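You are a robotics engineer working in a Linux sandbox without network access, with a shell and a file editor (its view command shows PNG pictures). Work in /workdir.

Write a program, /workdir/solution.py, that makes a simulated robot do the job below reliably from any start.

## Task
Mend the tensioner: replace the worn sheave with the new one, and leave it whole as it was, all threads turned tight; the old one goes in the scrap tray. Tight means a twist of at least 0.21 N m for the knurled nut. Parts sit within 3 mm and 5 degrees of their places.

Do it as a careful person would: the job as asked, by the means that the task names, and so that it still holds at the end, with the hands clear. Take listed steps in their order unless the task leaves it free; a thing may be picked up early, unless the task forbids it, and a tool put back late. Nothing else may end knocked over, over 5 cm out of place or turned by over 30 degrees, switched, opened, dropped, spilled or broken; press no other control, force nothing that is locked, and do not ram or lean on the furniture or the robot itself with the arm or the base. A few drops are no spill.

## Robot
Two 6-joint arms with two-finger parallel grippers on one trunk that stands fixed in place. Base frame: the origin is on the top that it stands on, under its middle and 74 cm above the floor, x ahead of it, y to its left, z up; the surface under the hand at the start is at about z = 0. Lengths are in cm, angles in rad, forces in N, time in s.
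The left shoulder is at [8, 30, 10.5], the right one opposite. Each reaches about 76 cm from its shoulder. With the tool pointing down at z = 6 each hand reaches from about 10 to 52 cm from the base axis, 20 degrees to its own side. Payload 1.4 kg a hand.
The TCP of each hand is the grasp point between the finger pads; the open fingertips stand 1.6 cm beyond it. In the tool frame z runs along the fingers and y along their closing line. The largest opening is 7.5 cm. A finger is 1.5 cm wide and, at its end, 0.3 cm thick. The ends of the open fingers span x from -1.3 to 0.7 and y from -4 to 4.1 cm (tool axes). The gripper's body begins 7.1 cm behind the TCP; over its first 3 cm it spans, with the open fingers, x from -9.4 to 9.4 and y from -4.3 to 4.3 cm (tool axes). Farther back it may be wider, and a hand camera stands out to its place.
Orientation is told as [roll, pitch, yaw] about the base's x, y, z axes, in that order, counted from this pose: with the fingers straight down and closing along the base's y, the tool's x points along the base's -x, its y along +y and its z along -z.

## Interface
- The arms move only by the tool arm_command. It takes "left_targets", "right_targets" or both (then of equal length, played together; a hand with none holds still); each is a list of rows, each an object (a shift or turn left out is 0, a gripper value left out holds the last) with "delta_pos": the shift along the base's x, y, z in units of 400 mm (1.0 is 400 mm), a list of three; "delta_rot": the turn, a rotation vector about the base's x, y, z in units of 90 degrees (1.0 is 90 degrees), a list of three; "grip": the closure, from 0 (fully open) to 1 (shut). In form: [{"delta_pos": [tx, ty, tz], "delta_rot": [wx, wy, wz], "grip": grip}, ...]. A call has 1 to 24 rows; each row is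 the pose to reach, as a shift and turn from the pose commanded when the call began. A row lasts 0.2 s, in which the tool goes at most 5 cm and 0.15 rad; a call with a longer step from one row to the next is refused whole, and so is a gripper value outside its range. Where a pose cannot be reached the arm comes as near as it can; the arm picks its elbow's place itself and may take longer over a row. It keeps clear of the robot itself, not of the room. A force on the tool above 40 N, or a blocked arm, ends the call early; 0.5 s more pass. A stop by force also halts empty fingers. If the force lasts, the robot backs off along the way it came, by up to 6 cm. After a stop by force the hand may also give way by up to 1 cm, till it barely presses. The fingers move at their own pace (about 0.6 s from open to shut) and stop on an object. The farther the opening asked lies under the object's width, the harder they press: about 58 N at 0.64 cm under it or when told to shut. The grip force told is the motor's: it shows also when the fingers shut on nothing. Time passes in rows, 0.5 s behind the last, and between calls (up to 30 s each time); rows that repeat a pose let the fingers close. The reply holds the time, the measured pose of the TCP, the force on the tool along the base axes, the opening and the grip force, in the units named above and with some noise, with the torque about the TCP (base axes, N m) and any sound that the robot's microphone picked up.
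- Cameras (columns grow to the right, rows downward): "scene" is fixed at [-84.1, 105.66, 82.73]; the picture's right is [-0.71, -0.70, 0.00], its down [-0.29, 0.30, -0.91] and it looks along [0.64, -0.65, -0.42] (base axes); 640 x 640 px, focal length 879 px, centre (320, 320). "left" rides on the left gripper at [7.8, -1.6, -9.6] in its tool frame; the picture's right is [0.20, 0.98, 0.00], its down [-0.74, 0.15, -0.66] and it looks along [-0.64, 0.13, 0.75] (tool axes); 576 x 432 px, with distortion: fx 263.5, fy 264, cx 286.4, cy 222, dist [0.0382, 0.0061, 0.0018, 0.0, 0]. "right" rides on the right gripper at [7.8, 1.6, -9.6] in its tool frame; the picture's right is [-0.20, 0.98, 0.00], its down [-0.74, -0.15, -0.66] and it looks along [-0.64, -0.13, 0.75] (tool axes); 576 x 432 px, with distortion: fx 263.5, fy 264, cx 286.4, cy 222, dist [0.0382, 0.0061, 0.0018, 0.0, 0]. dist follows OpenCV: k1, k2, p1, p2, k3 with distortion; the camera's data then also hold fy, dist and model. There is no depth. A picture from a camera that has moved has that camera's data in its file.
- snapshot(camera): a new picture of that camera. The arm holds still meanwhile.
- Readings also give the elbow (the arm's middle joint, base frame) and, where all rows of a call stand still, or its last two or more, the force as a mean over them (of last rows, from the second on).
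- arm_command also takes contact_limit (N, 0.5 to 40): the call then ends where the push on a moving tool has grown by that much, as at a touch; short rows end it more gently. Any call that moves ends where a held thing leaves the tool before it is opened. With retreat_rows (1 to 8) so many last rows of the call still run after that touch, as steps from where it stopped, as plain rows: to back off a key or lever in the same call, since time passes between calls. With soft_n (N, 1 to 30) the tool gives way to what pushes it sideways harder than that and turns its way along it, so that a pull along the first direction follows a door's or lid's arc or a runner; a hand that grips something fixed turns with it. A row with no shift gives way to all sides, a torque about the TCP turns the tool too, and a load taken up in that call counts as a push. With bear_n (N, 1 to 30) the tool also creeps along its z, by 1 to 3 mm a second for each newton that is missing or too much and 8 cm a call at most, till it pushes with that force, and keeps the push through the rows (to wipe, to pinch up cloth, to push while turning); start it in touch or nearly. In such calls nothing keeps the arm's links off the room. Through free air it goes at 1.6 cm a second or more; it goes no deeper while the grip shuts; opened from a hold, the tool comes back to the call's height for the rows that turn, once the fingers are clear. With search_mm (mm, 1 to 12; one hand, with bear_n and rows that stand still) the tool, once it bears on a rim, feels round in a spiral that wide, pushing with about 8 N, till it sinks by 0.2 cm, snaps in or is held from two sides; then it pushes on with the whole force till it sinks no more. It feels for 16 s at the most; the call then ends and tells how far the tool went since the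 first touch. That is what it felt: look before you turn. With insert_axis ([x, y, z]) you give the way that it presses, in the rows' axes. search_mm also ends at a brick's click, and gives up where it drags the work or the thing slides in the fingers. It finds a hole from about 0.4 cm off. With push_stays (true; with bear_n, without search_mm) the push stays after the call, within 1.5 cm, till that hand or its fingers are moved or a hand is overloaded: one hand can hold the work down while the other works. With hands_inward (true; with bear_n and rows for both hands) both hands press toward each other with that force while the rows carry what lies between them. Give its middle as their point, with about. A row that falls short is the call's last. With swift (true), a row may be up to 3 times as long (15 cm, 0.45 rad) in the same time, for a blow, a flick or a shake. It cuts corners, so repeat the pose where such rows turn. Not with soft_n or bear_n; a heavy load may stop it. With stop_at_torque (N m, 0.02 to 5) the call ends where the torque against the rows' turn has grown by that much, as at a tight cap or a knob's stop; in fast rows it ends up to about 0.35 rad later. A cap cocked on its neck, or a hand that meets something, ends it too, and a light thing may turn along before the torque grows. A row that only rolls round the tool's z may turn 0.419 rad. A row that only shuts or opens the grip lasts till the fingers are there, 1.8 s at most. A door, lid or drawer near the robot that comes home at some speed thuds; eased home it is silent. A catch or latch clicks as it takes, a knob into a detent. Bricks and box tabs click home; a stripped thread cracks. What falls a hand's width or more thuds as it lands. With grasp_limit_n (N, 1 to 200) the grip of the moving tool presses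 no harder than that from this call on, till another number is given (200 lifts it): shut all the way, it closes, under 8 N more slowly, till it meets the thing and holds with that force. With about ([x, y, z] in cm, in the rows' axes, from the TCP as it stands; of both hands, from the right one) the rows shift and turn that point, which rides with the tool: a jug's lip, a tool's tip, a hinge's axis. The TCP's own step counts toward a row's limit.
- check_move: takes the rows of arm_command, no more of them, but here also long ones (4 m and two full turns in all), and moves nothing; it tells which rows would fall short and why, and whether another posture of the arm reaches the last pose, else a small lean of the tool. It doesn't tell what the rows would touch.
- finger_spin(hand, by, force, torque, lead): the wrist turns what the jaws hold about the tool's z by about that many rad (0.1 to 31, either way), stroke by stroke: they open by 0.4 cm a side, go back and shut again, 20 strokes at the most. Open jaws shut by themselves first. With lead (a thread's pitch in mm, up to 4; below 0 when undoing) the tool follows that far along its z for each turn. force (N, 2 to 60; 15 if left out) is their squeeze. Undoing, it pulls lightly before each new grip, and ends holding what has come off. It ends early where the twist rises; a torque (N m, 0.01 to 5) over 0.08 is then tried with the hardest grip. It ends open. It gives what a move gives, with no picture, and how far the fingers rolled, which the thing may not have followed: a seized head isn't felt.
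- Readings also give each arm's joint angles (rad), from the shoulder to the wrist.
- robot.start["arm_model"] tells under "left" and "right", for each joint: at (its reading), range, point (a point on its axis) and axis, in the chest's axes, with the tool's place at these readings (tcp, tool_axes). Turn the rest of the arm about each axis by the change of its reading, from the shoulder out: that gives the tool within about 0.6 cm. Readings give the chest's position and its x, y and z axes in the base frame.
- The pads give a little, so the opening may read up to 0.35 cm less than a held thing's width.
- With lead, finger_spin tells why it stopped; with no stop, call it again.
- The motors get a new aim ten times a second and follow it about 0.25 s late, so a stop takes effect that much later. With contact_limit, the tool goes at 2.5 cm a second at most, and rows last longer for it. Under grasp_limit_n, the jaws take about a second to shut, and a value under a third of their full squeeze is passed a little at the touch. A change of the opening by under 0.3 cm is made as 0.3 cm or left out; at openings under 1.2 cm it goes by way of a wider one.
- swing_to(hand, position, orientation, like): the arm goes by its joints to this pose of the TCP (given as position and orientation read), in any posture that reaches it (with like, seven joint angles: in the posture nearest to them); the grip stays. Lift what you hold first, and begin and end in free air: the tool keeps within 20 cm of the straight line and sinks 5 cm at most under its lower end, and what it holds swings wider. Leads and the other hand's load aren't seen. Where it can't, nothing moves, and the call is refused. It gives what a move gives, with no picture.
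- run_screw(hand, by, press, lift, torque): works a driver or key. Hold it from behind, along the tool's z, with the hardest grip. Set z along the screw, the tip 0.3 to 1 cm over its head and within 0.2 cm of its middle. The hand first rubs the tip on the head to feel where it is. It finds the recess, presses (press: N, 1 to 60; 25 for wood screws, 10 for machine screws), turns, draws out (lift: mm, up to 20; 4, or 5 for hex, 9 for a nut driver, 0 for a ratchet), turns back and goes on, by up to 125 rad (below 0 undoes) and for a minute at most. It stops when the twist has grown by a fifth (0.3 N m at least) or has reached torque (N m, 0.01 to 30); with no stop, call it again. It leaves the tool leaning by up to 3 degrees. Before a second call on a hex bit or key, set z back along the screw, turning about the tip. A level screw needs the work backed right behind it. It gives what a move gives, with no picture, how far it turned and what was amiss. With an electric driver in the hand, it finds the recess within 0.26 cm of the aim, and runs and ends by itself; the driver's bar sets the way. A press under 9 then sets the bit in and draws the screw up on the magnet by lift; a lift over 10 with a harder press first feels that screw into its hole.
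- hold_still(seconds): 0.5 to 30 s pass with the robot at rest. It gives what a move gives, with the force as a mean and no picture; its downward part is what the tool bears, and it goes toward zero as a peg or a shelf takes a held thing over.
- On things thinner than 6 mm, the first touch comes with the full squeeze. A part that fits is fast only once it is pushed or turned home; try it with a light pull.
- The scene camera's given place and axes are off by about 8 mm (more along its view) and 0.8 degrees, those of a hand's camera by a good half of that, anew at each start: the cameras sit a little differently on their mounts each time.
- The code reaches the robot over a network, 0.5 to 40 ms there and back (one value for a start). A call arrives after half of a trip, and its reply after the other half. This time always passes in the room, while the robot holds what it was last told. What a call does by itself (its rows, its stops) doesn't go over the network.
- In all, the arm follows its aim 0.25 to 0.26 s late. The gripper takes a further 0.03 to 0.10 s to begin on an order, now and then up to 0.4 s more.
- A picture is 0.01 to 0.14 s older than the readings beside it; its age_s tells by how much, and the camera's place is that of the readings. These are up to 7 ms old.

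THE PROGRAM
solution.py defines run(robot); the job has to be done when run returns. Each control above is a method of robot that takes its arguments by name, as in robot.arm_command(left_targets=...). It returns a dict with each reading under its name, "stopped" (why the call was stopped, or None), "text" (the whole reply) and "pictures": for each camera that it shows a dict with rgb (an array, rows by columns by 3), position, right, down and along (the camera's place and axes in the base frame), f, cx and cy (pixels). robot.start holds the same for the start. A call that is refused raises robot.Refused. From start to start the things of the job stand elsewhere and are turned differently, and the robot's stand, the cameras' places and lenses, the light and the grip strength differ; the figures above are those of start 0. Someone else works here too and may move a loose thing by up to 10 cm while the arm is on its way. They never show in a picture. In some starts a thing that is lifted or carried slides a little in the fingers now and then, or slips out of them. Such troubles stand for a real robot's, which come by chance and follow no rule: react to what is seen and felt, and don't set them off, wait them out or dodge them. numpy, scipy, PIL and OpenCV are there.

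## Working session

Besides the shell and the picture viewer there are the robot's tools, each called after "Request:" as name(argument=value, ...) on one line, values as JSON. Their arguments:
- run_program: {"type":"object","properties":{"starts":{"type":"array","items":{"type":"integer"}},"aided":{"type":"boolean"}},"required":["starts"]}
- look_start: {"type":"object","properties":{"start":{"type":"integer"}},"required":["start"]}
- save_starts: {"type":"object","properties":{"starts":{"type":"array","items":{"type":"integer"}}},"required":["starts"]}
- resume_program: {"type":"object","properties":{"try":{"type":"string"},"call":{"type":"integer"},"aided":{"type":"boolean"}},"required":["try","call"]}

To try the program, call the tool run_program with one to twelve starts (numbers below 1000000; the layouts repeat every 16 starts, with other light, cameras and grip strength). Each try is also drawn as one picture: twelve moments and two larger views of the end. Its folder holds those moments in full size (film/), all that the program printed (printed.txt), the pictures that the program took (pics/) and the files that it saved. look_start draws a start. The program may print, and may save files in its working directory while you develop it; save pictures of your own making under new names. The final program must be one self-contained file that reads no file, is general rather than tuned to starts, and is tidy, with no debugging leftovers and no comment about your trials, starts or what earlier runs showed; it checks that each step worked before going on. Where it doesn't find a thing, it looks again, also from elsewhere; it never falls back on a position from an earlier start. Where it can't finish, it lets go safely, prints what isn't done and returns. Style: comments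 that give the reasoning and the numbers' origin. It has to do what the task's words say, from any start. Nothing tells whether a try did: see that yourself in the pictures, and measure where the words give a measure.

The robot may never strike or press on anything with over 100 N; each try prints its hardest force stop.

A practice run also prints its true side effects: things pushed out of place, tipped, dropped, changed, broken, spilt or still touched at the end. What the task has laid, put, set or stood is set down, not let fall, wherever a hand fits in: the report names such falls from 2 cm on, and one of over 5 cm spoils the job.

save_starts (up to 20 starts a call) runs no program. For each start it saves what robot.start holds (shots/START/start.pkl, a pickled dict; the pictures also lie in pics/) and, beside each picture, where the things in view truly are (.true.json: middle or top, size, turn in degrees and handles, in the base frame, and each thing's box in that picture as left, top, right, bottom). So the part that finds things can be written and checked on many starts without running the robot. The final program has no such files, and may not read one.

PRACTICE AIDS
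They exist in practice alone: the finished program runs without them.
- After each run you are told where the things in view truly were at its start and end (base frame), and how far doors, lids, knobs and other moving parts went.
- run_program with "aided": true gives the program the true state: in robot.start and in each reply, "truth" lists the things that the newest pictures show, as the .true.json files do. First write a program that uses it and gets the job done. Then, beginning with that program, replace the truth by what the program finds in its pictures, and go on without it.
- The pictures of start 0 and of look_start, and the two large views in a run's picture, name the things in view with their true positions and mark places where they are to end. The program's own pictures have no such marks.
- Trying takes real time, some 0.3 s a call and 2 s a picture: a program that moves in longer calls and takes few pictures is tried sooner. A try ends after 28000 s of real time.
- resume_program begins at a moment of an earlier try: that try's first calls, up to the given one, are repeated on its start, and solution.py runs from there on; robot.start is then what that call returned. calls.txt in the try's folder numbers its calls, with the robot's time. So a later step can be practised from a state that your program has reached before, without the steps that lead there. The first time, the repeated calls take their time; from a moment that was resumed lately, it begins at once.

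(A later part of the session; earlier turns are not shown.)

```bash
cd /workdir && cat runs/008_start0/printed.txt | head -75 | cut -c1-170; tail -5 runs/008_start0/calls.txt
```

```text
left mount [ 0.15  0.34  0.22  0.   -0.    0.  ] 101 103 [0.04 0.03 0.02 0.   0.   0.  ]
right mount [-0.08 -0.04 -0.1   0.    0.    0.  ] 98 100 [0.04 0.03 0.02 0.   0.   0.  ]
   [2] t=1.6 r pos [ 28.1  -25.04  16.02] lag [ 0.1  -0.04  0.02] [ 0.3  0.1 -0.1] F [6.8 2.3 5.7] w 7.49 0.1   
   [3] t=4.2 r pos [25.57 -0.77 15.95] lag [ 0.07 -0.27 -0.01] [-0.1  0.  -0.2] F [-4.9 -8.1 -4.2] w 7.49 0.1   
  look 0  pos [25.3  -0.09 15.9 ] err [-0.27  0.68 -0.05] [ 1.49 -1.18  4.24] sd [0.01 0.01 0.01] 361 379 {}
   [5] t=5.7 r pos [25.56 -0.64 13.54] lag [ 0.06 -0.14  0.08] [-0.1 -0.1  0.3] F [ -7.6 -10.   -7. ] w 7.49 0.0   
  look 1  pos [25.51 -0.46 13.31] err [-0.32  0.86 -0.28] [ 2.46 -0.84  4.37] sd [0.01 0.01 0.01] 370 395 {}
   [7] t=6.5 r pos [25.48 -0.45 13.32] lag [-0.02  0.05 -0.14] [ 0.7 -0.3  0.4] F [6.7 8.5 5.5] w 7.49 0.0   
  look 2  pos [25.53 -0.58 13.29] err [-0.27  0.73 -0.31] [ 2.23 -0.19  3.9 ] sd [0.01 0.01 0.01] 372 395 {}
   [9] t=7.7 r pos [25.56 -0.64 13.26] lag [ 0.01 -0.01 -0.17] [ 0.7 -0.1  0.2] F [0.7 1.7 0.7] w 7.49 0.0   
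  look 3  pos [25.54 -0.61 13.26] err [-0.29  0.76 -0.31] [ 2.23 -0.42  4.  ] sd [0.01 0.01 0.01] 373 395 {}
   [11] t=9.0 r pos [25.54 -0.61 13.26] lag [ 0.01 -0.01 -0.17] [ 0.7 -0.1  0.2] F [1.1 1.2 0.4] w 7.49 0.1   
  look 4  pos [25.55 -0.61 13.26] err [-0.28  0.76 -0.32] [ 2.2 -0.4  4. ] sd [0.01 0.01 0.01] 369 395 {}
   [13] t=10.2 r pos [25.55 -0.61 13.26] lag [ 0.01 -0.01 -0.17] [ 0.7 -0.1  0.2] F [0.  0.8 0.3] w 7.49 0.0   
  look 5  pos [25.54 -0.61 13.26] err [-0.29  0.76 -0.31] [ 2.19 -0.41  3.99] sd [0.01 0.01 0.01] 372 396 {}
[0.1, 0, 0]
   [15] t=11.1 r pos [25.6  -0.65 13.24] lag [-0.03 -0.05 -0.19] [ 0.7 -0.1  0.1] F [-0.3  0.1 -0.8] w 7.49 0.0   
  look 6  pos [25.55 -0.61 13.26] err [-0.34  0.8  -0.29] [ 2.19 -0.41  4.11] sd [0.01 0.01 0.01] 370 396 {}
[0.1, 0, 0]
   [17] t=11.9 r pos [25.52 -0.59 13.27] lag [-0.16 -0.03 -0.18] [ 0.7 -0.1  0.1] F [-1.3 -0.8 -0.4] w 7.49 0.2   
  look 7  pos [25.55 -0.61 13.26] err [-0.31  0.78 -0.3 ] [ 2.19 -0.41  4.11] sd [0.01 0.01 0.01] 371 395 {}
[0.1, 0, 0]
   [19] t=12.8 r pos [25.56 -0.61 13.26] lag [-0.25 -0.03 -0.18] [ 0.7 -0.1  0.1] F [-1.  -2.2 -0.6] w 7.49 0.2   
  look 8  pos [25.55 -0.61 13.26] err [-0.33  0.78 -0.3 ] [ 2.19 -0.43  4.11] sd [0.01 0.01 0.01] 369 395 {}
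[0.1, 0, 0]
   [21] t=13.6 r pos [25.6  -0.6  13.29] lag [-0.29 -0.02 -0.15] [ 0.7 -0.2  0. ] F [-1.7 -2.1 -1.6] w 7.49 0.0   
  look 9  pos [25.58 -0.57 13.29] err [-0.35  0.81 -0.3 ] [ 2.17 -0.41  4.22] sd [0.01 0.01 0.01] 371 393 {}
[-0.1, 0, 0]
   [23] t=14.6 r pos [25.54 -0.49 13.32] lag [-0.23  0.07 -0.12] [ 0.8 -0.3  0.1] F [5.8 7.5 4.6] w 7.49 0.2   
  look 10  pos [25.58 -0.58 13.29] err [-0.31  0.71 -0.33] [ 2.16 -0.33  4.11] sd [0.01 0.01 0.01] 369 393 {}
[-0.1, 0, 0]
   [25] t=15.4 r pos [25.48 -0.69 13.17] lag [-0.23 -0.04 -0.24] [ 0.6 -0.1  0.1] F [4.7 6.9 2.6] w 7.49 0.1   
  look 11  pos [25.53 -0.66 13.19] err [-0.26  0.74 -0.31] [ 2.14 -0.29  4.11] sd [0.01 0.01 0.01] 373 399 {}
[-0.1, 0, 0]
   [27] t=16.3 r pos [25.46 -0.65 13.18] lag [-0.2  -0.03 -0.25] [ 0.5 -0.1  0.2] F [6.2 7.6 3.9] w 7.49 0.1   
  look 12  pos [25.51 -0.68 13.15] err [-0.21  0.71 -0.34] [ 2.09 -0.28  3.96] sd [0.01 0.01 0.01] 369 400 {}
[-0.1, 0, 0]
   [29] t=17.1 r pos [25.49 -0.71 13.13] lag [-0.12 -0.06 -0.27] [0.5 0.  0.1] F [1.5 3.  0.9] w 7.49 0.0   
  look 13  pos [25.49 -0.69 13.14] err [-0.21  0.73 -0.33] [ 2.1  -0.38  3.94] sd [0.01 0.01 0.01] 381 409 {}
[0, 0.1, 0]
   [31] t=18.0 r pos [25.47 -0.66 13.15] lag [-0.14 -0.13 -0.26] [0.5 0.  0.1] F [7.  6.5 2.9] w 7.49 0.0   
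  look 14  pos [25.49 -0.69 13.14] err [-0.19  0.7  -0.34] [ 2.1  -0.37  3.93] sd [0.01 0.01 0.01] 383 409 {}
[0, 0.1, 0]
   [33] t=18.8 r pos [25.52 -0.6  13.21] lag [-0.11 -0.14 -0.19] [ 0.5 -0.1  0. ] F [ 0.3 -2.6 -2.4] w 7.49 0.1   
  look 15  pos [25.49 -0.59 13.24] err [-0.22  0.71 -0.31] [ 2.24 -0.42  3.99] sd [0.01 0.01 0.01] 382 407 {}
[0, 0.1, 0]
   [35] t=19.7 r pos [25.49 -0.59 13.25] lag [-0.11 -0.24 -0.18] [ 0.5 -0.1  0. ] F [-0.7 -2.2 -1.6] w 7.49 0.0   
  look 16  pos [25.48 -0.59 13.24] err [-0.23  0.71 -0.32] [ 2.25 -0.43  3.99] sd [0.01 0.01 0.01] 381 407 {}
[0, -0.1, 0]
   [37] t=20.5 r pos [25.51 -0.57 13.22] lag [-0.09 -0.12 -0.2 ] [ 0.6 -0.2  0. ] F [0.4 0.1 1. ] w 7.49 0.0   
  look 17  pos [25.49 -0.58 13.23] err [-0.24  0.7  -0.31] [ 2.16 -0.36  3.99] sd [0.01 0.01 0.01] 383 407 {}
[0, -0.1, 0]
   [39] t=21.4 r pos [25.44 -0.71 13.1 ] lag [-0.14 -0.15 -0.33] [0.3 0.  0. ] F [1.7 1.6 1.5] w 7.49 0.1   
  look 18  pos [25.43 -0.69 13.07] err [-0.26  0.72 -0.34] [ 2.17 -0.33  3.99] sd [0.01 0.01 0.01] 393 415 {}
[0, -0.1, 0]
   [41] t=22.2 r pos [25.41 -0.68 13.07] lag [-0.15 -0.05 -0.33] [0.3 0.1 0. ] F [ 1.5  1.4 -0.4] w 7.49 0.2   
  look 19  pos [25.42 -0.68 13.07] err [-0.25  0.73 -0.34] [ 2.2  -0.37  3.99] sd [0.01 0.01 0.01] 396 415 {}
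[0, 0, -0.1]
   [43] t=23.1 r pos [25.42 -0.7  12.98] lag [-0.15 -0.07 -0.32] [0.3 0.1 0. ] F [1.4 2.  1.3] w 7.49 0.0   
  look 20  pos [25.41 -0.71 12.99] err [-0.26  0.72 -0.33] [ 2.15 -0.3   3.98] sd [0.01 0.01 0.01] 393 418 {}
[0, 0, -0.1]
   [45] t=23.9 r pos [25.35 -0.69 12.83] lag [-0.21 -0.05 -0.38] [0.2 0.1 0.1] F [5.1 4.3 3.3] w 7.49 0.0   
  look 21  pos [25.39 -0.74 12.86] err [-0.22  0.67 -0.3 ] [ 2.13 -0.3   3.88] sd [0.01 0.01 0.01] 394 419 {}
[0, 0, -0.1]
   [47] t=24.8 r pos [25.38 -0.79 12.71] lag [-0.22 -0.1  -0.43] [0.1 0.2 0. ] F [1.3 2.  0.7] w 7.49 0.0   
  look 22  pos [25.36 -0.77 12.7 ] err [-0.24  0.69 -0.32] [ 2.14 -0.28  3.97] sd [0.01 0.01 0.01] 398 425 {}
[0, 0, 0.1]
   [49] t=25.6 r pos [25.47 -0.85 12.7 ] lag [-0.11 -0.18 -0.53] [ 0.1  0.2 -0.2] F [-1.5 -1.2  0.6] w 7.49 0.1   
  look 23  pos [25.36 -0.77 12.71] err [-0.35  0.77 -0.3 ] [ 2.18 -0.3   4.2 ] sd [0.01 0.01 0.01] 401 427 {}
[0, 0, 0.1]
   [51] t=26.4 r pos [25.26 -0.77 12.76] lag [-0.21 -0.18 -0.58] [-0.   0.3 -0.1] F [-2.  -4.4 -3.4] w 7.49 0.1   
  look 24  pos [25.36 -0.76 12.72] err [-0.25  0.78 -0.34] [ 2.36 -0.42  4.09] sd [0.01 0.01 0.01] 397 427 {}
[0, 0, 0.1]
   [53] t=27.3 r pos [25.43 -0.68 12.94] lag [-0.14 -0.1  -0.46] [0.3 0.1 0. ] F [-0.4 -1.4 -1.1] w 7.49 0.2   
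  look 25  pos [25.42 -0.67 12.91] err [-0.26  0.79 -0.37] [ 2.22 -0.38  3.97] sd [0.01 0.01 0.01] 398 420 {}
63 37.9 s snapshot
64 39.0 s arm_command
65 39.0 s snapshot
66 41.0 s arm_command
67 41.0 s snapshot
```

View /workdir/runs/008_start0/fit/032_.jpg

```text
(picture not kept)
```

```bash
cd /workdir; ls; ls src dev runs; cat dev/mk.sh; cat src/a_geometry.py src/b_vision.py
```

```text
dev
pics
runs
shots
solution.py
src
start0
dev:
base.py
cal1.pkl
cal1.py
cal2.pkl
cal2.py
cal3.pkl
cal3.py
cal4.py
dbg.py
exp4.py
explore1.py
explore2.py
explore3.py
kin.py
main.py
mk.sh
mont.py
rough.py
tri.py
vis0.py

runs:
002_start0
003_start0
004_start5
008_start0

src:
a_geometry.py
b_vision.py
c_shapes.py
d_arm.py
#!/bin/sh
cat src/a_geometry.py dev/dbg.py src/b_vision.py src/c_shapes.py src/d_arm.py dev/exp4.py dev/main.py > solution.py
import numpy as np
import cv2
from scipy.spatial import ConvexHull
from scipy.spatial.transform import Rotation

# ---------------------------------------------------------------- poses (4 x 4, cm and rad)
DEG = np.pi / 180
UP = np.array([0., 0., 1.])
DOWN = np.diag([-1., 1., -1.])      # the tool's axes at orientation [0, 0, 0]


def frame(R=np.eye(3), p=(0, 0, 0)):
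    T = np.eye(4)
    T[:3, :3], T[:3, 3] = R, p
    return T


def inv(T):
    return frame(T[:3, :3].T, -T[:3, :3].T @ T[:3, 3])


def apply(T, points):
    return np.asarray(points) @ T[:3, :3].T + T[:3, 3]


def turn(vector):
    return Rotation.from_rotvec(vector).as_matrix()


def rotvec(R):
    return Rotation.from_matrix(R).as_rotvec()


def twist(x):
    return frame(turn(x[3:]), x[:3])


def untwist(T):
    return np.r_[T[:3, 3], rotvec(T[:3, :3])]


def at(x, y, z=0., yaw=0.):
    return frame(turn([0, 0, yaw]), (x, y, z))


def gap(A, B):
    """Shift and turn, in base axes, that take pose A to pose B."""
    return np.r_[B[:3, 3] - A[:3, 3], rotvec(B[:3, :3] @ A[:3, :3].T)]


def moved(T, x):
    """Pose T shifted by x[:3] and turned about its own origin by x[3:], in base axes."""
    return frame(turn(x[3:]) @ T[:3, :3], T[:3, 3] + x[:3])


def raised(T, dz):
    return at(0, 0, dz) @ T


def yaw_of(T):
    return np.arctan2(-T[0, 1], T[1, 1])


def wrap(angle, period=2 * np.pi):
    return (angle + period / 2) % period - period / 2


def norm(v):
    return float(np.linalg.norm(v))


# ---------------------------------------------------------------- colours
TABLE, BLUE, YELLOW, BROWN, RED, BRASS, BLACK, STEEL, GREY, FINGER, HOLE = range(11)
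PAINT = np.array([
    [0, 0, -.05, .02, .025, .25],
    [-.27, -.33, -.8, .08, .08, .35],
    [.11, .36, -.3, .04, .08, .25],
    [.14, .21, -.8, .04, .06, .3],
    [.55, .26, -.85, .12, .08, .3],
    [.11, .26, -.8, .07, .08, .45],
    [0, 0, -1.6, .06, .06, .45],
    [-.01, -.03, -.6, .03, .04, .45],
    [-.01, -.03, -.65, .02, .025, .3],
    [0, 0, -1.25, .04, .04, .3],
    [.07, .15, -1.6, .08, .12, .45]])


def tone(colour):
    total = colour.sum(-1) + 0.15
    r, g, b = np.moveaxis(colour, -1, 0)
    return np.stack([(r - g) / total, ((r + g) / 2 - b) / total, np.log(total / 3.15)], -1)


def likeness(tones, material):
    paint = PAINT[material]
    off = (((tones - paint[..., :3]) / paint[..., 3:]) ** 2).sum(-1)
    return (1 + off / 5) ** -4 / paint[..., 3:].prod(-1)


# ---------------------------------------------------------------- shapes
class Solid:
    """A rigid shape: upright cylinders (x, y, z0, z1, radius, material) and convex hulls."""

    def __init__(self, cylinders=(), hulls=()):
        self.cylinders = np.array(cylinders, float).reshape(-1, 6)
        self.materials = [int(m) for m in self.cylinders[:, 5]] + [m for _, m in hulls]
        self.hulls = []
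        for corners, _ in hulls:
            hull = ConvexHull(np.array(corners, float))
            planes = hull.equations
            ridges = [(*np.delete(hull.simplices[i], k), i, j)
                      for i, row in enumerate(hull.neighbors) for k, j in enumerate(row)
                      if i < j and planes[i, :3] @ planes[j, :3] < 0.99999]
            ridges = np.array(ridges)
            self.hulls.append((np.unique(planes.round(6), axis=0), hull.points[ridges[:, :2]],
                               planes[ridges[:, 2:]]))

    def hits(self, eye, rays):
        """How far along each ray each piece is met (inf: not at all)."""
        x, y, z0, z1, r = self.cylinders.T[:5, :, None]
        ox, oy = eye[0] - x, eye[1] - y
        flat = rays[:, 0] ** 2 + rays[:, 1] ** 2 + 1e-12
        mid = -(ox * rays[:, 0] + oy * rays[:, 1]) / flat
        half = np.sqrt(np.maximum(mid ** 2 - (ox ** 2 + oy ** 2 - r ** 2) / flat, 0))
        ends = (np.array([z0, z1]) - eye[2]) / (rays[:, 2] + 1e-12)
        enter, leave = [np.maximum(mid - half, ends.min(0))], [np.minimum(mid + half, ends.max(0))]
        for planes, _, _ in self.hulls:
            rate = planes[:, :3] @ rays.T + 1e-12
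            t = -(planes[:, :3] @ eye + planes[:, 3])[:, None] / rate
            enter.append(np.where(rate < 0, t, -np.inf).max(0)[None])
            leave.append(np.where(rate > 0, t, np.inf).min(0)[None])
        enter, leave = np.concatenate(enter), np.concatenate(leave)
        return np.where((enter < leave) & (enter > 0), enter, np.inf)

    def outline(self, eye, pitch):
        """Rows (point, tangent, piece) on each piece's silhouette, `pitch` rad apart."""
        rows = []

        def line(a, b, piece):
            n = max(1, int(norm(b - a) / (pitch * norm((a + b) / 2 - eye))))
            s = (np.arange(n)[:, None] + 0.5) / n
            rows.append(np.c_[a + s * (b - a), np.tile(np.r_[b - a, piece], (n, 1))])

        for piece, (x, y, z0, z1, r, _) in enumerate(self.cylinders):
            v = eye[:2] - (x, y)
            n = max(10, int(2 * np.pi * r / (pitch * norm(eye - (x, y, z1)))))
            a = np.arange(n) * 2 * np.pi / n
            ring = np.c_[np.cos(a), np.sin(a)]
            for z, face_seen in ((z0, eye[2] < z0), (z1, eye[2] > z1)):
                c = ring[(ring @ v > r) != face_seen]
                one = np.ones(len(c))
                rows.append(np.c_[c * r + (x, y), z * one, -c[:, 1], c[:, 0], 0 * one, piece * one])
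            if norm(v) > r and z1 - z0 > 0.15:
                for side in (-1, 1):
                    a = np.arctan2(v[1], v[0]) + side * np.arccos(r / norm(v))
                    foot = np.array([x + r * np.cos(a), y + r * np.sin(a), z0])
                    line(foot, foot + (z1 - z0) * UP, piece)
        for piece, (_, ridges, faces) in enumerate(self.hulls, len(self.cylinders)):
            seen = faces[..., :3] @ eye + faces[..., 3] > 0
            for a, b in ridges[seen[:, 0] != seen[:, 1]]:
                line(a, b, piece)
        return np.concatenate(rows)


def box(hx, hy, z0, z1, x=0., y=0.):
    return [(x + a * hx, y + b * hy, z) for a in (-1, 1) for b in (-1, 1) for z in (z0, z1)]


# ---------------------------------------------------------------- pictures
class View:
    """A picture with its lens; colours are taken relative to the pale bench top."""

    def __init__(self, picture):
        rgb = picture['rgb']
        self.size = np.array(rgb.shape[1::-1])
        self.focal = np.array([picture['f'], picture.get('fy', picture['f'])])
        self.centre = np.array([picture['cx'], picture['cy']])
        self.dist = np.array(picture.get('dist', np.zeros(5)), float)
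        axes = np.array([picture['right'], picture['down'], picture['along']]).T
        self.pose = frame(Rotation.from_matrix(axes).as_matrix(), picture['position'])
        some = rgb[::4, ::4].reshape(-1, 3).astype(float)
        pale = some[(np.ptp(some, axis=1) < 0.3 * some.max(1)) & (some.mean(1) > 100)]
        self.white = np.median(pale, 0) if len(pale) > 100 else np.full(3, 170.)
        self.rgb = (rgb / self.white).astype(np.float32)
        self._maps = None

    def pixels(self, points):
        """Where points, given in the camera's axes, show (OpenCV's lens model)."""
        x, y = np.moveaxis(points[..., :2] / np.maximum(points[..., 2:], 1e-3), -1, 0)
        k1, k2, p1, p2, k3 = self.dist
        r2 = x * x + y * y
        k = 1 + r2 * (k1 + r2 * (k2 + r2 * k3))
        u = x * k + 2 * p1 * x * y + p2 * (r2 + 2 * x * x)
        v = y * k + p1 * (r2 + 2 * y * y) + 2 * p2 * x * y
        return np.stack([u, v], -1) * self.focal + self.centre

    def inside(self, uv, margin=0):
        return ((uv >= margin) & (uv <= self.size - 1 - margin)).all(-1)

    def shows(self, materials, uv):
        """0 to 1: how well the picture at uv agrees with the materials."""
        if self._maps is None:
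            tones = tone(cv2.GaussianBlur(self.rgb, (0, 0), 0.8))
            like = np.stack([likeness(tones, m) for m in range(len(PAINT))]).astype(np.float32)
            self._maps = np.stack([cv2.blur(m, (3, 3)) for m in like / (like + 20)])
        u, v = np.moveaxis(np.clip(uv, 0, self.size - 1).round().astype(int), -1, 0)
        return self._maps[materials, v, u] * self.inside(uv)


def first_hit(bodies, rays):
    """Index of the piece that each camera ray meets first; -1 for none."""
    depth = np.concatenate([solid.hits(inv(T)[:3, 3], rays @ T[:3, :3]) for solid, T in bodies])
    return np.where(np.isfinite(depth.min(0)), depth.argmin(0), -1)


class Edges:
    """The points at which bodies (solid, pose in the camera) should show a change of colour."""

    def __init__(self, view, bodies, wanted, pitch=4):
        focal = view.focal[0]
        first = np.cumsum([0] + [len(solid.materials) for solid, _ in bodies])
        rows = []
        for i in wanted:
            solid, T = bodies[i]
            o = solid.outline(inv(T)[:3, 3], pitch / focal)
            rows.append(np.c_[apply(T, o[:, :3]), o[:, 3:6] @ T[:3, :3].T, o[:, 6] + first[i],
                              np.full(len(o), i), o[:, :3]])
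        rows = np.concatenate(rows)
        rows = rows[(rows[:, 2] > 1) & view.inside(view.pixels(rows[:, :3]), 4)]
        materials = np.array([m for solid, _ in bodies for m in solid.materials] + [TABLE])
        ray = rows[:, :3] / rows[:, 2:3]
        along = rows[:, 3:5] - ray[:, :2] * rows[:, 5:6]
        out = np.c_[-along[:, 1], along[:, 0], np.zeros(len(rows))]
        out /= focal * np.linalg.norm(out, axis=1)[:, None] + 1e-12     # one pixel across the edge
        a, b = first_hit(bodies, ray - 0.05 * out), first_hit(bodies, ray + 0.05 * out)
        flip = b == rows[:, 6]
        out[flip] *= -1
        a, b = np.where(flip, b, a), np.where(flip, a, b)
        keep = np.flatnonzero((a == rows[:, 6]) & (materials[a] != materials[b]))
        for piece, side in ((a, -2.5), (b, 2.5)):       # a second edge this near would blur into it
            keep = keep[materials[first_hit(bodies, ray[keep] + side * out[keep])] == materials[piece[keep]]]
        self.body, self.local = rows[keep, 7].astype(int), rows[keep, 8:]
        self.inner, self.outer = materials[a[keep]], materials[b[keep]]
        self.uv = view.pixels(ray[keep])
        normal = view.pixels(ray[keep] + out[keep]) - self.uv
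        self.normal = normal / np.linalg.norm(normal, axis=1)[:, None]

    def measure(self, view, reach):
        """Offsets (px) to the picture's edges within `reach`, and which of them were found."""
        if not len(self.uv):
            return np.zeros(0), np.zeros(0, bool)
        s = np.arange(-reach - 4, reach + 4.01, 0.5)
        uv = self.uv[:, None] + self.normal[:, None] * s[:, None]
        colours = cv2.remap(view.rgb, uv.astype(np.float32), None, cv2.INTER_LINEAR,
                            borderMode=cv2.BORDER_REPLICATE)
        tones = tone(colours)
        a, b = likeness(tones, self.inner[:, None]), likeness(tones, self.outer[:, None])
        # Outside, a colour that is neither's (the leaflet, the room) counts half.
        weight = view.inside(uv) / (a + b + 3)
        a, b = np.cumsum(a * weight, 1), np.cumsum((b + 1.5) * weight, 1)
        j, n = np.arange(8, len(s) - 8), np.arange(len(uv))
        score = np.minimum(a[:, j - 1] - a[:, j - 7], b[:, j + 6] - b[:, j]) / 6
        best = (score - 0.15 * (s[j] / reach) ** 2).argmax(1)
        # The steepest change from the one side's colour to the other's gives the fraction of a pixel.
        window = colours[n[:, None], j[best, None] + np.arange(-7, 8)]
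        step = window[:, 10:14].mean(1) - window[:, 1:5].mean(1)
        slope = cv2.GaussianBlur(((window[:, 2:] - window[:, :-2]) * step[:, None]).sum(-1), (5, 1), 1)
        peak = slope[:, 2:-2].argmax(1) + 2
        lo, mid, hi = slope[n, peak - 1], slope[n, peak], slope[n, peak + 1]
        fraction = np.clip((lo - hi) / np.minimum(2 * (lo + hi - 2 * mid), -1e-9), -1, 1)
        found = (score[n, best] > 0.4) & (mid >= np.maximum(lo, hi)) & (np.linalg.norm(step, axis=1) > 0.1)
        return s[j[best]] + (peak - 6 + fraction) / 2, found


class Body:
    """A solid in a fit. Its pose is in the base frame, or in the tool's if it is `carried`.
    `spread` (6, own axes) frees the pose; `used` tells whether its edges count."""

    def __init__(self, solid, pose, carried=False, spread=None, used=True):
        self.solid, self.pose, self.carried, self.spread, self.used = solid, pose, carried, spread, used
        self.expected = self.matched = 0


def fit(view, tool, mount, spread, bodies, reaches=(6, 3, 2)):
    """Gauss-Newton fit of the tool's pose and of the free bodies to the picture's edges."""
    free = [b for b in bodies if b.spread is not None]
    priors = [tool] + [b.pose for b in free]
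    stiff = 1 / np.concatenate([spread] + [b.spread for b in free]) ** 2
    wanted = [i for i, b in enumerate(bodies) if b.used]

    def in_camera():
        return [inv(mount) @ (b.pose if b.carried else inv(tool) @ b.pose) for b in bodies]

    def points(poses):
        T = np.array(poses)[edges.body]
        return np.einsum('nij,nj->ni', T[:, :3, :3], edges.local) + T[:, :3, 3], T[:, :3, :3]

    for reach in reaches:
        edges = Edges(view, list(zip([b.solid for b in bodies], in_camera())), wanted)
        offset, found = edges.measure(view, reach)
        seen = edges.uv + edges.normal * offset[:, None]
        fixed = ~np.array([b.carried for b in bodies])[edges.body]
        for _ in range(4):
            P, R = points(in_camera())
            miss = ((view.pixels(P) - seen) * edges.normal).sum(1)
            slope = np.c_[edges.normal, -(edges.normal * P[:, :2]).sum(1) / P[:, 2]] * view.focal[0] / P[:, 2:]
            g = slope @ mount[:3, :3].T
            columns = [-np.c_[g, np.cross(apply(mount, P), g)] * fixed[:, None]]
            g = np.einsum('nij,ni->nj', R, slope)
            columns += [np.c_[g, np.cross(edges.local, g)] * (edges.body == bodies.index(b))[:, None] for b in free]
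            J = np.hstack(columns)
            # Neighbouring points err together, so each counts as if it were good to 0.7 px only.
            weight = found / (1 + (miss / (reach / 4)) ** 2) / 0.7 ** 2
            drift = np.concatenate([untwist(inv(a) @ b) for a, b in zip(priors, [tool] + [b.pose for b in free])])
            H = J.T @ (J * weight[:, None]) + np.diag(stiff)
            x = -np.linalg.solve(H, J.T @ (weight * miss) + stiff * drift).reshape(-1, 6)
            tool = tool @ twist(x[0])
            for b, step in zip(free, x[1:]):
                b.pose = b.pose @ twist(step)
    for i, b in enumerate(bodies):
        own = edges.body == i
        b.expected, b.matched = own.sum(), (own & found & (abs(miss) < 1.2)).sum()
    DBG.fit(view, edges, -miss, found, seen)
    return tool, np.sqrt(np.diag(np.linalg.inv(H)))[:6]


def rough_turn(view, bodies, reach=50):
    """The turn of the camera that lays the bodies' edges roughly on their colours."""
    edges = Edges(view, bodies[0], bodies[1], pitch=8)
    if len(edges.uv) < 10:
        return np.eye(3)
    grid = np.mgrid[-reach:reach + 1:2, -reach:reach + 1:2].reshape(2, -1).T
    best = []
    for roll in np.arange(-6, 7, 3) * DEG:
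        score = 1
        for side, material in ((-3, edges.inner), (3, edges.outer)):
            uv = (edges.uv + side * edges.normal - view.centre) @ turn(roll * UP)[:2, :2].T + view.centre
            score = score * view.shows(material, uv + grid[:, None])
        score = score.mean(1)
        best.append((score.max(), roll, *(grid[score.argmax()] / view.focal)))
    _, roll, du, dv = max(best)
    return (turn([-dv, du, 0]) @ turn(roll * UP)).T
```

```bash
cd /workdir; cat src/c_shapes.py src/d_arm.py; cat dev/dbg.py dev/exp4.py dev/main.py
```

```text
# ---------------------------------------------------------------- the parts' drawings
POST_Y = 5.5
LOWER_Z, SHEAVE_Z, SPACER_Z, BAR_Z, NUT_Z, STUD_TOP = 1.83, 5.16, 7.53, 8.47, 9.46, 10.4


def sheave_shape(paint):
    return Solid([(0, 0, .04, .25, 4.5, paint), (0, 0, 1.03, 1.22, 4.5, paint), (0, 0, 0, 1.23, 3.9, paint),
                  (0, 0, .01, 2.36, 1.78, paint), (0, 0, 2.36, 2.362, 1.3, STEEL)])


SHEAVE, WORN = sheave_shape(YELLOW), sheave_shape(BROWN)
SPACER = Solid([(0, 0, 0, .92, 1.34, BLACK)])
NUT = Solid([(0, 0, 0, .53, .8, BRASS), (0, 0, .53, 1.38, 1.46, BRASS), (0, 0, 1.38, 1.382, .42, HOLE)])
BAR = Solid([], [(box(1.49, 7.49, 0, .97), RED)])
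PLATE = Solid(
    [(a * 4.9, b * 10.4, 1.2, top, r, STEEL) for a in (-1, 1) for b in (-1, 1) for top, r in ((1.3, .65), (1.58, .46))]
    + [(0, b * POST_Y, 1.2, top, r, STEEL) for b in (-1, 1) for top, r in ((8.4, .75), (STUD_TOP, .4))],
    [(box(5.98, 11.48, .15, 1.) + box(5.78, 11.28, 0, 1.2), BLUE)])

FINGER_CUTS = [(.62, -.59, 1.49, .27, 0, .27, 0), (.63, -2.89, -1.2, .74, .06, .36, .06),
               (.64, -4.1, -2.5, 1.27, .37, .67, .17), (.65, -5.8, -4.88, 2.25, .45, 1., .05),
               (.65, -6., -5.6, 2.45, .6, 2., .6)]


def finger_shape(opening):
    cuts = [[(near, t, z) for t in (a, b)] + [(far, t, z) for t in (c, d)] for near, far, z, a, b, c, d in FINGER_CUTS]
    return Solid([], [([(x, side * (opening / 2 + t), z) for x, t, z in lower + upper], FINGER)
                      for side in (-1, 1) for lower, upper in zip(cuts[:2], cuts[1:3])]), \
        Solid([], [([(x, side * (opening / 2 + t), z) for x, t, z in sum(cuts[2:], [])], FINGER) for side in (-1, 1)]
              + [(box(3.2, 7.2, -9, -5.6, x=-2.6), FINGER)])


# ---------------------------------------------------------------- an arm
JOINTS = [0, 1, 3, 4, 5, 6]


class Arm:
    def __init__(self, robot, name):
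        self.robot, self.name, self.side = robot, name, 1 if name == 'left' else -1
        start = robot.start
        model, chest = start['arm_model'][name], np.array(start['chest position'])
        self.home, self.limits = np.array(model['at'])[JOINTS], np.array(model['range'])[JOINTS]
        self.points, self.axes = np.array(model['point'])[JOINTS] + chest, np.array(model['axis'])[JOINTS]
        self.axes /= np.linalg.norm(self.axes, axis=1)[:, None]
        self.rest = frame(Rotation.from_matrix(np.array(model['tool_axes']).T).as_matrix(), model['tcp'] + chest)
        self.foot = self.points[0, :2]
        self.take(start)
        self.aim = self.read
        self.told_mount = self.mount = inv(self.read) @ View(start['pictures'][name]).pose
        self.error = np.zeros(6)
        self.held = None

    def take(self, reply):
        n = self.name
        self.reply = reply
        self.read = frame(Rotation.from_euler('xyz', reply[n + '_orientation']).as_matrix() @ DOWN, reply[n + '_position'])
        self.joints = np.array(reply[n + '_joint angles'])[JOINTS]
        self.opening = reply[n + '_grip_width']
        self.force = np.array(reply[n + '_ft_force'])

    @property
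    def pose(self):
        return moved(self.read, self.error)

    def as_read(self, T):
        return moved(T, -self.error)

    def forward(self, q):
        T, columns = np.eye(4), []
        for point, axis, R in zip(self.points, self.axes, turn(self.axes * (q - self.home)[:, None])):
            columns.append((apply(T, point), T[:3, :3] @ axis))
            T = T @ frame(R, point - R @ point)
        T = T @ self.rest
        point, axis = np.array(columns).transpose(1, 0, 2)
        return T, np.c_[np.cross(axis, T[:3, 3] - point), axis].T

    def solve(self, T):
        scale = np.array([1, 1, 1, 20, 20, 20])
        heading = np.arctan2(*(T[:2, 3] - self.foot)[::-1])
        q = self.home.copy()
        q[0] = heading * self.axes[0, 2]
        q[5] = wrap(yaw_of(T) - heading) * self.axes[5, 2]
        for _ in range(40):
            now, J = self.forward(q)
            miss, J = gap(now, T) * scale, J * scale[:, None]
            if norm(miss) < 0.005:
                return q
            step = np.linalg.solve(J.T @ J + 0.5 * np.eye(6), J.T @ miss)
            q += step * min(1, 0.4 / abs(step).max())
        return None

    def slack(self, T):
        q = self.solve(self.as_read(T))
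        return -1 if q is None else np.minimum(q - self.limits[:, 0], self.limits[:, 1] - q).min()

    def heading(self, point):
        return np.arctan2(*(np.asarray(point)[:2] - self.foot)[::-1])

    def facing(self, point, tilt=0., spin=0.):
        return frame(turn(self.heading(point) * UP) @ turn([0, -tilt, 0]) @ turn(spin * UP) @ DOWN, point)

    def send(self, aims, grip=None, **options):
        for i in range(0, len(aims), 24):
            rows = []
            for T in aims[i:i + 24]:
                x = gap(self.aim, T)
                rows.append({'delta_pos': (x[:3] / 40).tolist(), 'delta_rot': (x[3:] / (np.pi / 2)).tolist()})
                if grip is not None:
                    rows[-1]['grip'] = grip
            self.take(self.robot.arm_command(**{self.name + '_targets': rows}, **options))
            short = bool(self.reply['stopped']) or 'out of reach' in self.reply['text']
            self.aim = self.read if short or 'bear_n' in options or 'soft_n' in options else T
            DBG.sent(self, T, options)
            if short:
                return False
        return True

    def line(self, aim, step=2., hold=0):
        x = gap(self.aim, aim)
        n = int(np.ceil(max(norm(x[:3]) / step, norm(x[3:]) / 0.1, 1e-9)))
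        return [moved(self.aim, x * k / n) for k in range(1, n + 1)] + [aim] * hold

    def go(self, T, step=2., hold=0, grip=None, **options):
        return self.send(self.line(self.as_read(T), step, hold), grip, **options)

    def swing(self, T, grip=None):
        a, b = self.solve(self.aim), self.solve(self.as_read(T))
        path = [self.forward(a + (b - a) * s)[0] for s in np.linspace(0, 1, 11)]
        steps = np.array([gap(p, q) for p, q in zip(path, path[1:])])
        n = int(np.ceil(10 * max(np.linalg.norm(steps[:, :3], axis=1).max() / 3, np.linalg.norm(steps[:, 3:], axis=1).max() / 0.12, 1e-9)))
        return self.send([self.forward(a + (b - a) * k / n)[0] for k in range(1, n + 1)], grip)

    def grip(self, opening, **options):
        return self.send([self.aim], float(np.clip(1 - opening / 7.5, 0, 1)), **options)


import pickle, os, time
np.set_printoptions(suppress=True, linewidth=200, precision=2)
class DBG:
    n=0; last=None; pics=True; robot=None
    @staticmethod
    def fit(view,edges,off,found,seen): DBG.last=(view,edges,off,found,seen)
    @staticmethod
    def draw(tag='',sc=2,path=None):
        view,e,off,found,seen=DBG.last
        im=cv2.resize(np.clip(view.rgb*view.white,0,255).astype(np.uint8)[:,:,::-1],None,fx=sc,fy=sc,interpolation=cv2.INTER_CUBIC)
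        for u,s,n,o,g in zip(e.uv,seen,e.normal,off,found):
            p=s-n*o
            q=tuple(np.round(((p+.5)*sc-.5)*16).astype(int))
            cv2.circle(im,q,18,((0,255,0) if abs(o)<1.2 else (255,255,0)) if g else (255,0,255),-1,cv2.LINE_AA,4)
        if path: cv2.imwrite(path,im); return
        os.makedirs('fit',exist_ok=True)
        cv2.imwrite(f'fit/{DBG.n:03d}_{tag}.jpg',im,[cv2.IMWRITE_JPEG_QUALITY,85]); DBG.n+=1
    @staticmethod
    def extra(r): return [l for l in r['text'].split('\n') if not (l.startswith(('t:','left_','right_','chest')) or 'joints allow' in l)]
    @staticmethod
    def sent(arm,T,options):
        x=gap(T,arm.read)
        print(f"   [{arm.robot._n}] t={arm.reply['t']} {arm.name[0]} pos",arm.pose[:3,3],'lag',x[:3],np.degrees(x[3:]).round(1),'F',arm.force,'w',arm.opening,arm.reply[arm.name+'_finger_force'],options or '',arm.reply['stopped'] or '',DBG.extra(arm.reply) or '')
    @staticmethod
    def truth(r,*names):
        for t in r.get('truth') or []:
            if t['name'] in names: print('      truth',t['name'],t['centre'],'yaw',t['yaw'],'tilt',t['tilt'])
class Thing:
    def __init__(s,name,solid,pose): s.name,s.solid,s.pose=name,solid,pose
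class X:
    def __init__(s,robot):
        s.robot=robot; s.arms={h:Arm(robot,h) for h in('left','right')}
        b=[t for t in robot.start['truth'] if t['name']=='tie bar'][0]['centre']
        W=s.W=at(b[0],b[1]); s.things={'plate':Thing('plate',PLATE,W),'bar':Thing('bar',BAR,W@at(0,0,BAR_Z))}
        for k,side in(('L',1),('R',-1)):
            for n,so,z in(('low',SHEAVE,LOWER_Z),('mid',SPACER,LOWER_Z+2.39),('up',SHEAVE if side>0 else WORN,SHEAVE_Z),('spacer',SPACER,SPACER_Z),('nut',NUT,NUT_Z)):
                s.things[n+k]=Thing(n+k,so,W@at(0,side*POST_Y,z))
        for h,a in s.arms.items():
            v=View(robot.start['pictures'][h]); tips,rest=finger_shape(a.opening)
            bs=[Body(tips,np.eye(4)),Body(rest,np.eye(4),used=False)]
            a.mount,sd=fit(v,a.told_mount,np.eye(4),np.array([.25,.25,.5,.003,.003,.003]),bs,(20,12,6,3,2))
            print(h,'mount',untwist(inv(a.told_mount)@a.mount),bs[0].matched,bs[0].expected,sd)
    def look(s,a,rough=False,tag='',free={}):
        r=s.robot.snapshot(camera=a.name); s.snap=r; v=View(r['pictures'][a.name])
        tips,rest=finger_shape(a.opening)
        names=list(s.things)
        bs=[Body(t.solid,t.pose,carried=t is a.held,spread=free.get(n)) for n,t in s.things.items()]+[Body(tips,np.eye(4),True,used=False),Body(rest,np.eye(4),True,used=False)]
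        T=a.pose
        if rough:
            R=rough_turn(v,([(b.solid,inv(a.mount)@(b.pose if b.carried else inv(T)@b.pose)) for b in bs],range(len(names))))
            T=T@a.mount@frame(R)@inv(a.mount)
        T,sd=fit(v,T,a.mount,np.array([1,1,1,.05,.05,.05]),bs,(10,6,4,2,2) if rough else (6,3,2))
        for n,b in zip(names,bs): s.things[n].pose=b.pose
        a.error=gap(a.read,T); DBG.draw(tag)
        print('  look',DBG.n-1,tag,'pos',T[:3,3].round(3),'err',a.error[:3].round(3),np.degrees(a.error[3:]),'sd',sd[:3].round(3),sum(b.matched for b in bs),sum(b.expected for b in bs),{n:(int(b.matched),int(b.expected)) for n,b in zip(names,bs) if n in free})
        return T
def checkpoint(x,name):
    r=x.robot; x.robot=None
    for a in x.arms.values(): a.robot=None
    pickle.dump(x,open(f'ck_{name}.pkl','wb')); x.robot=r
    for a in x.arms.values(): a.robot=r
    print('CHECKPOINT',name,r._n)
def restore(robot,path):
    x=pickle.load(open('/workdir/runs/'+path,'rb')); x.robot=robot
    for a in x.arms.values(): a.robot=robot
    return x
def run(robot):
    x=X(robot); a=x.arms['right']
    n=x.things['nutR'].pose[:3,3]
    a.swing(a.facing([28,-25,16],10*DEG))
    a.swing(a.facing(n+[0,0,6.5],12*DEG)); x.look(a,True)
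    T=a.facing(n+[0,0,4.0])
    a.go(T); x.look(a)
    a.go(T); x.look(a)
    for k in range(3):
        a.send([a.aim]*3); x.look(a)
    for d in ([.1,0,0],[.1,0,0],[.1,0,0],[.1,0,0],[-.1,0,0],[-.1,0,0],[-.1,0,0],[-.1,0,0],[0,.1,0],[0,.1,0],[0,.1,0],[0,-.1,0],[0,-.1,0],[0,-.1,0],[0,0,-.1],[0,0,-.1],[0,0,-.1],[0,0,.1],[0,0,.1],[0,0,.1]):
        print(d); a.send([moved(a.aim,np.r_[d,0,0,0])]); x.look(a)
    print('dither')
    for d in ([.5,0,0],[0,.5,0],[-.5,0,0],[0,-.5,0]):
        c=moved(a.aim,np.r_[d,0,0,0])
        a.send([moved(c,np.r_[np.array([np.cos(k*2.1),np.sin(k*2.1),0])*0.3*(1-k/8),0,0,0]) for k in range(9)]); x.look(a)
    a.go(T); x.look(a)
    a.grip(4.2); x.look(a)
    T=a.facing(n+[0,0,1.85]); a.go(T,step=.5,hold=2); x.look(a)
    checkpoint(x,'atnut')
    for k in range(3):
        r=robot.finger_spin(hand='right',by=-6,force=30,lead=-1.25); a.take(r); a.aim=a.read
        print(r['text']); x.look(a,free={'nutR':np.array([.01,.01,.3,1e-4,1e-4,1e-4])}); print(x.things['nutR'].pose[:3,3]); DBG.truth(x.snap,'knurled nut')
```

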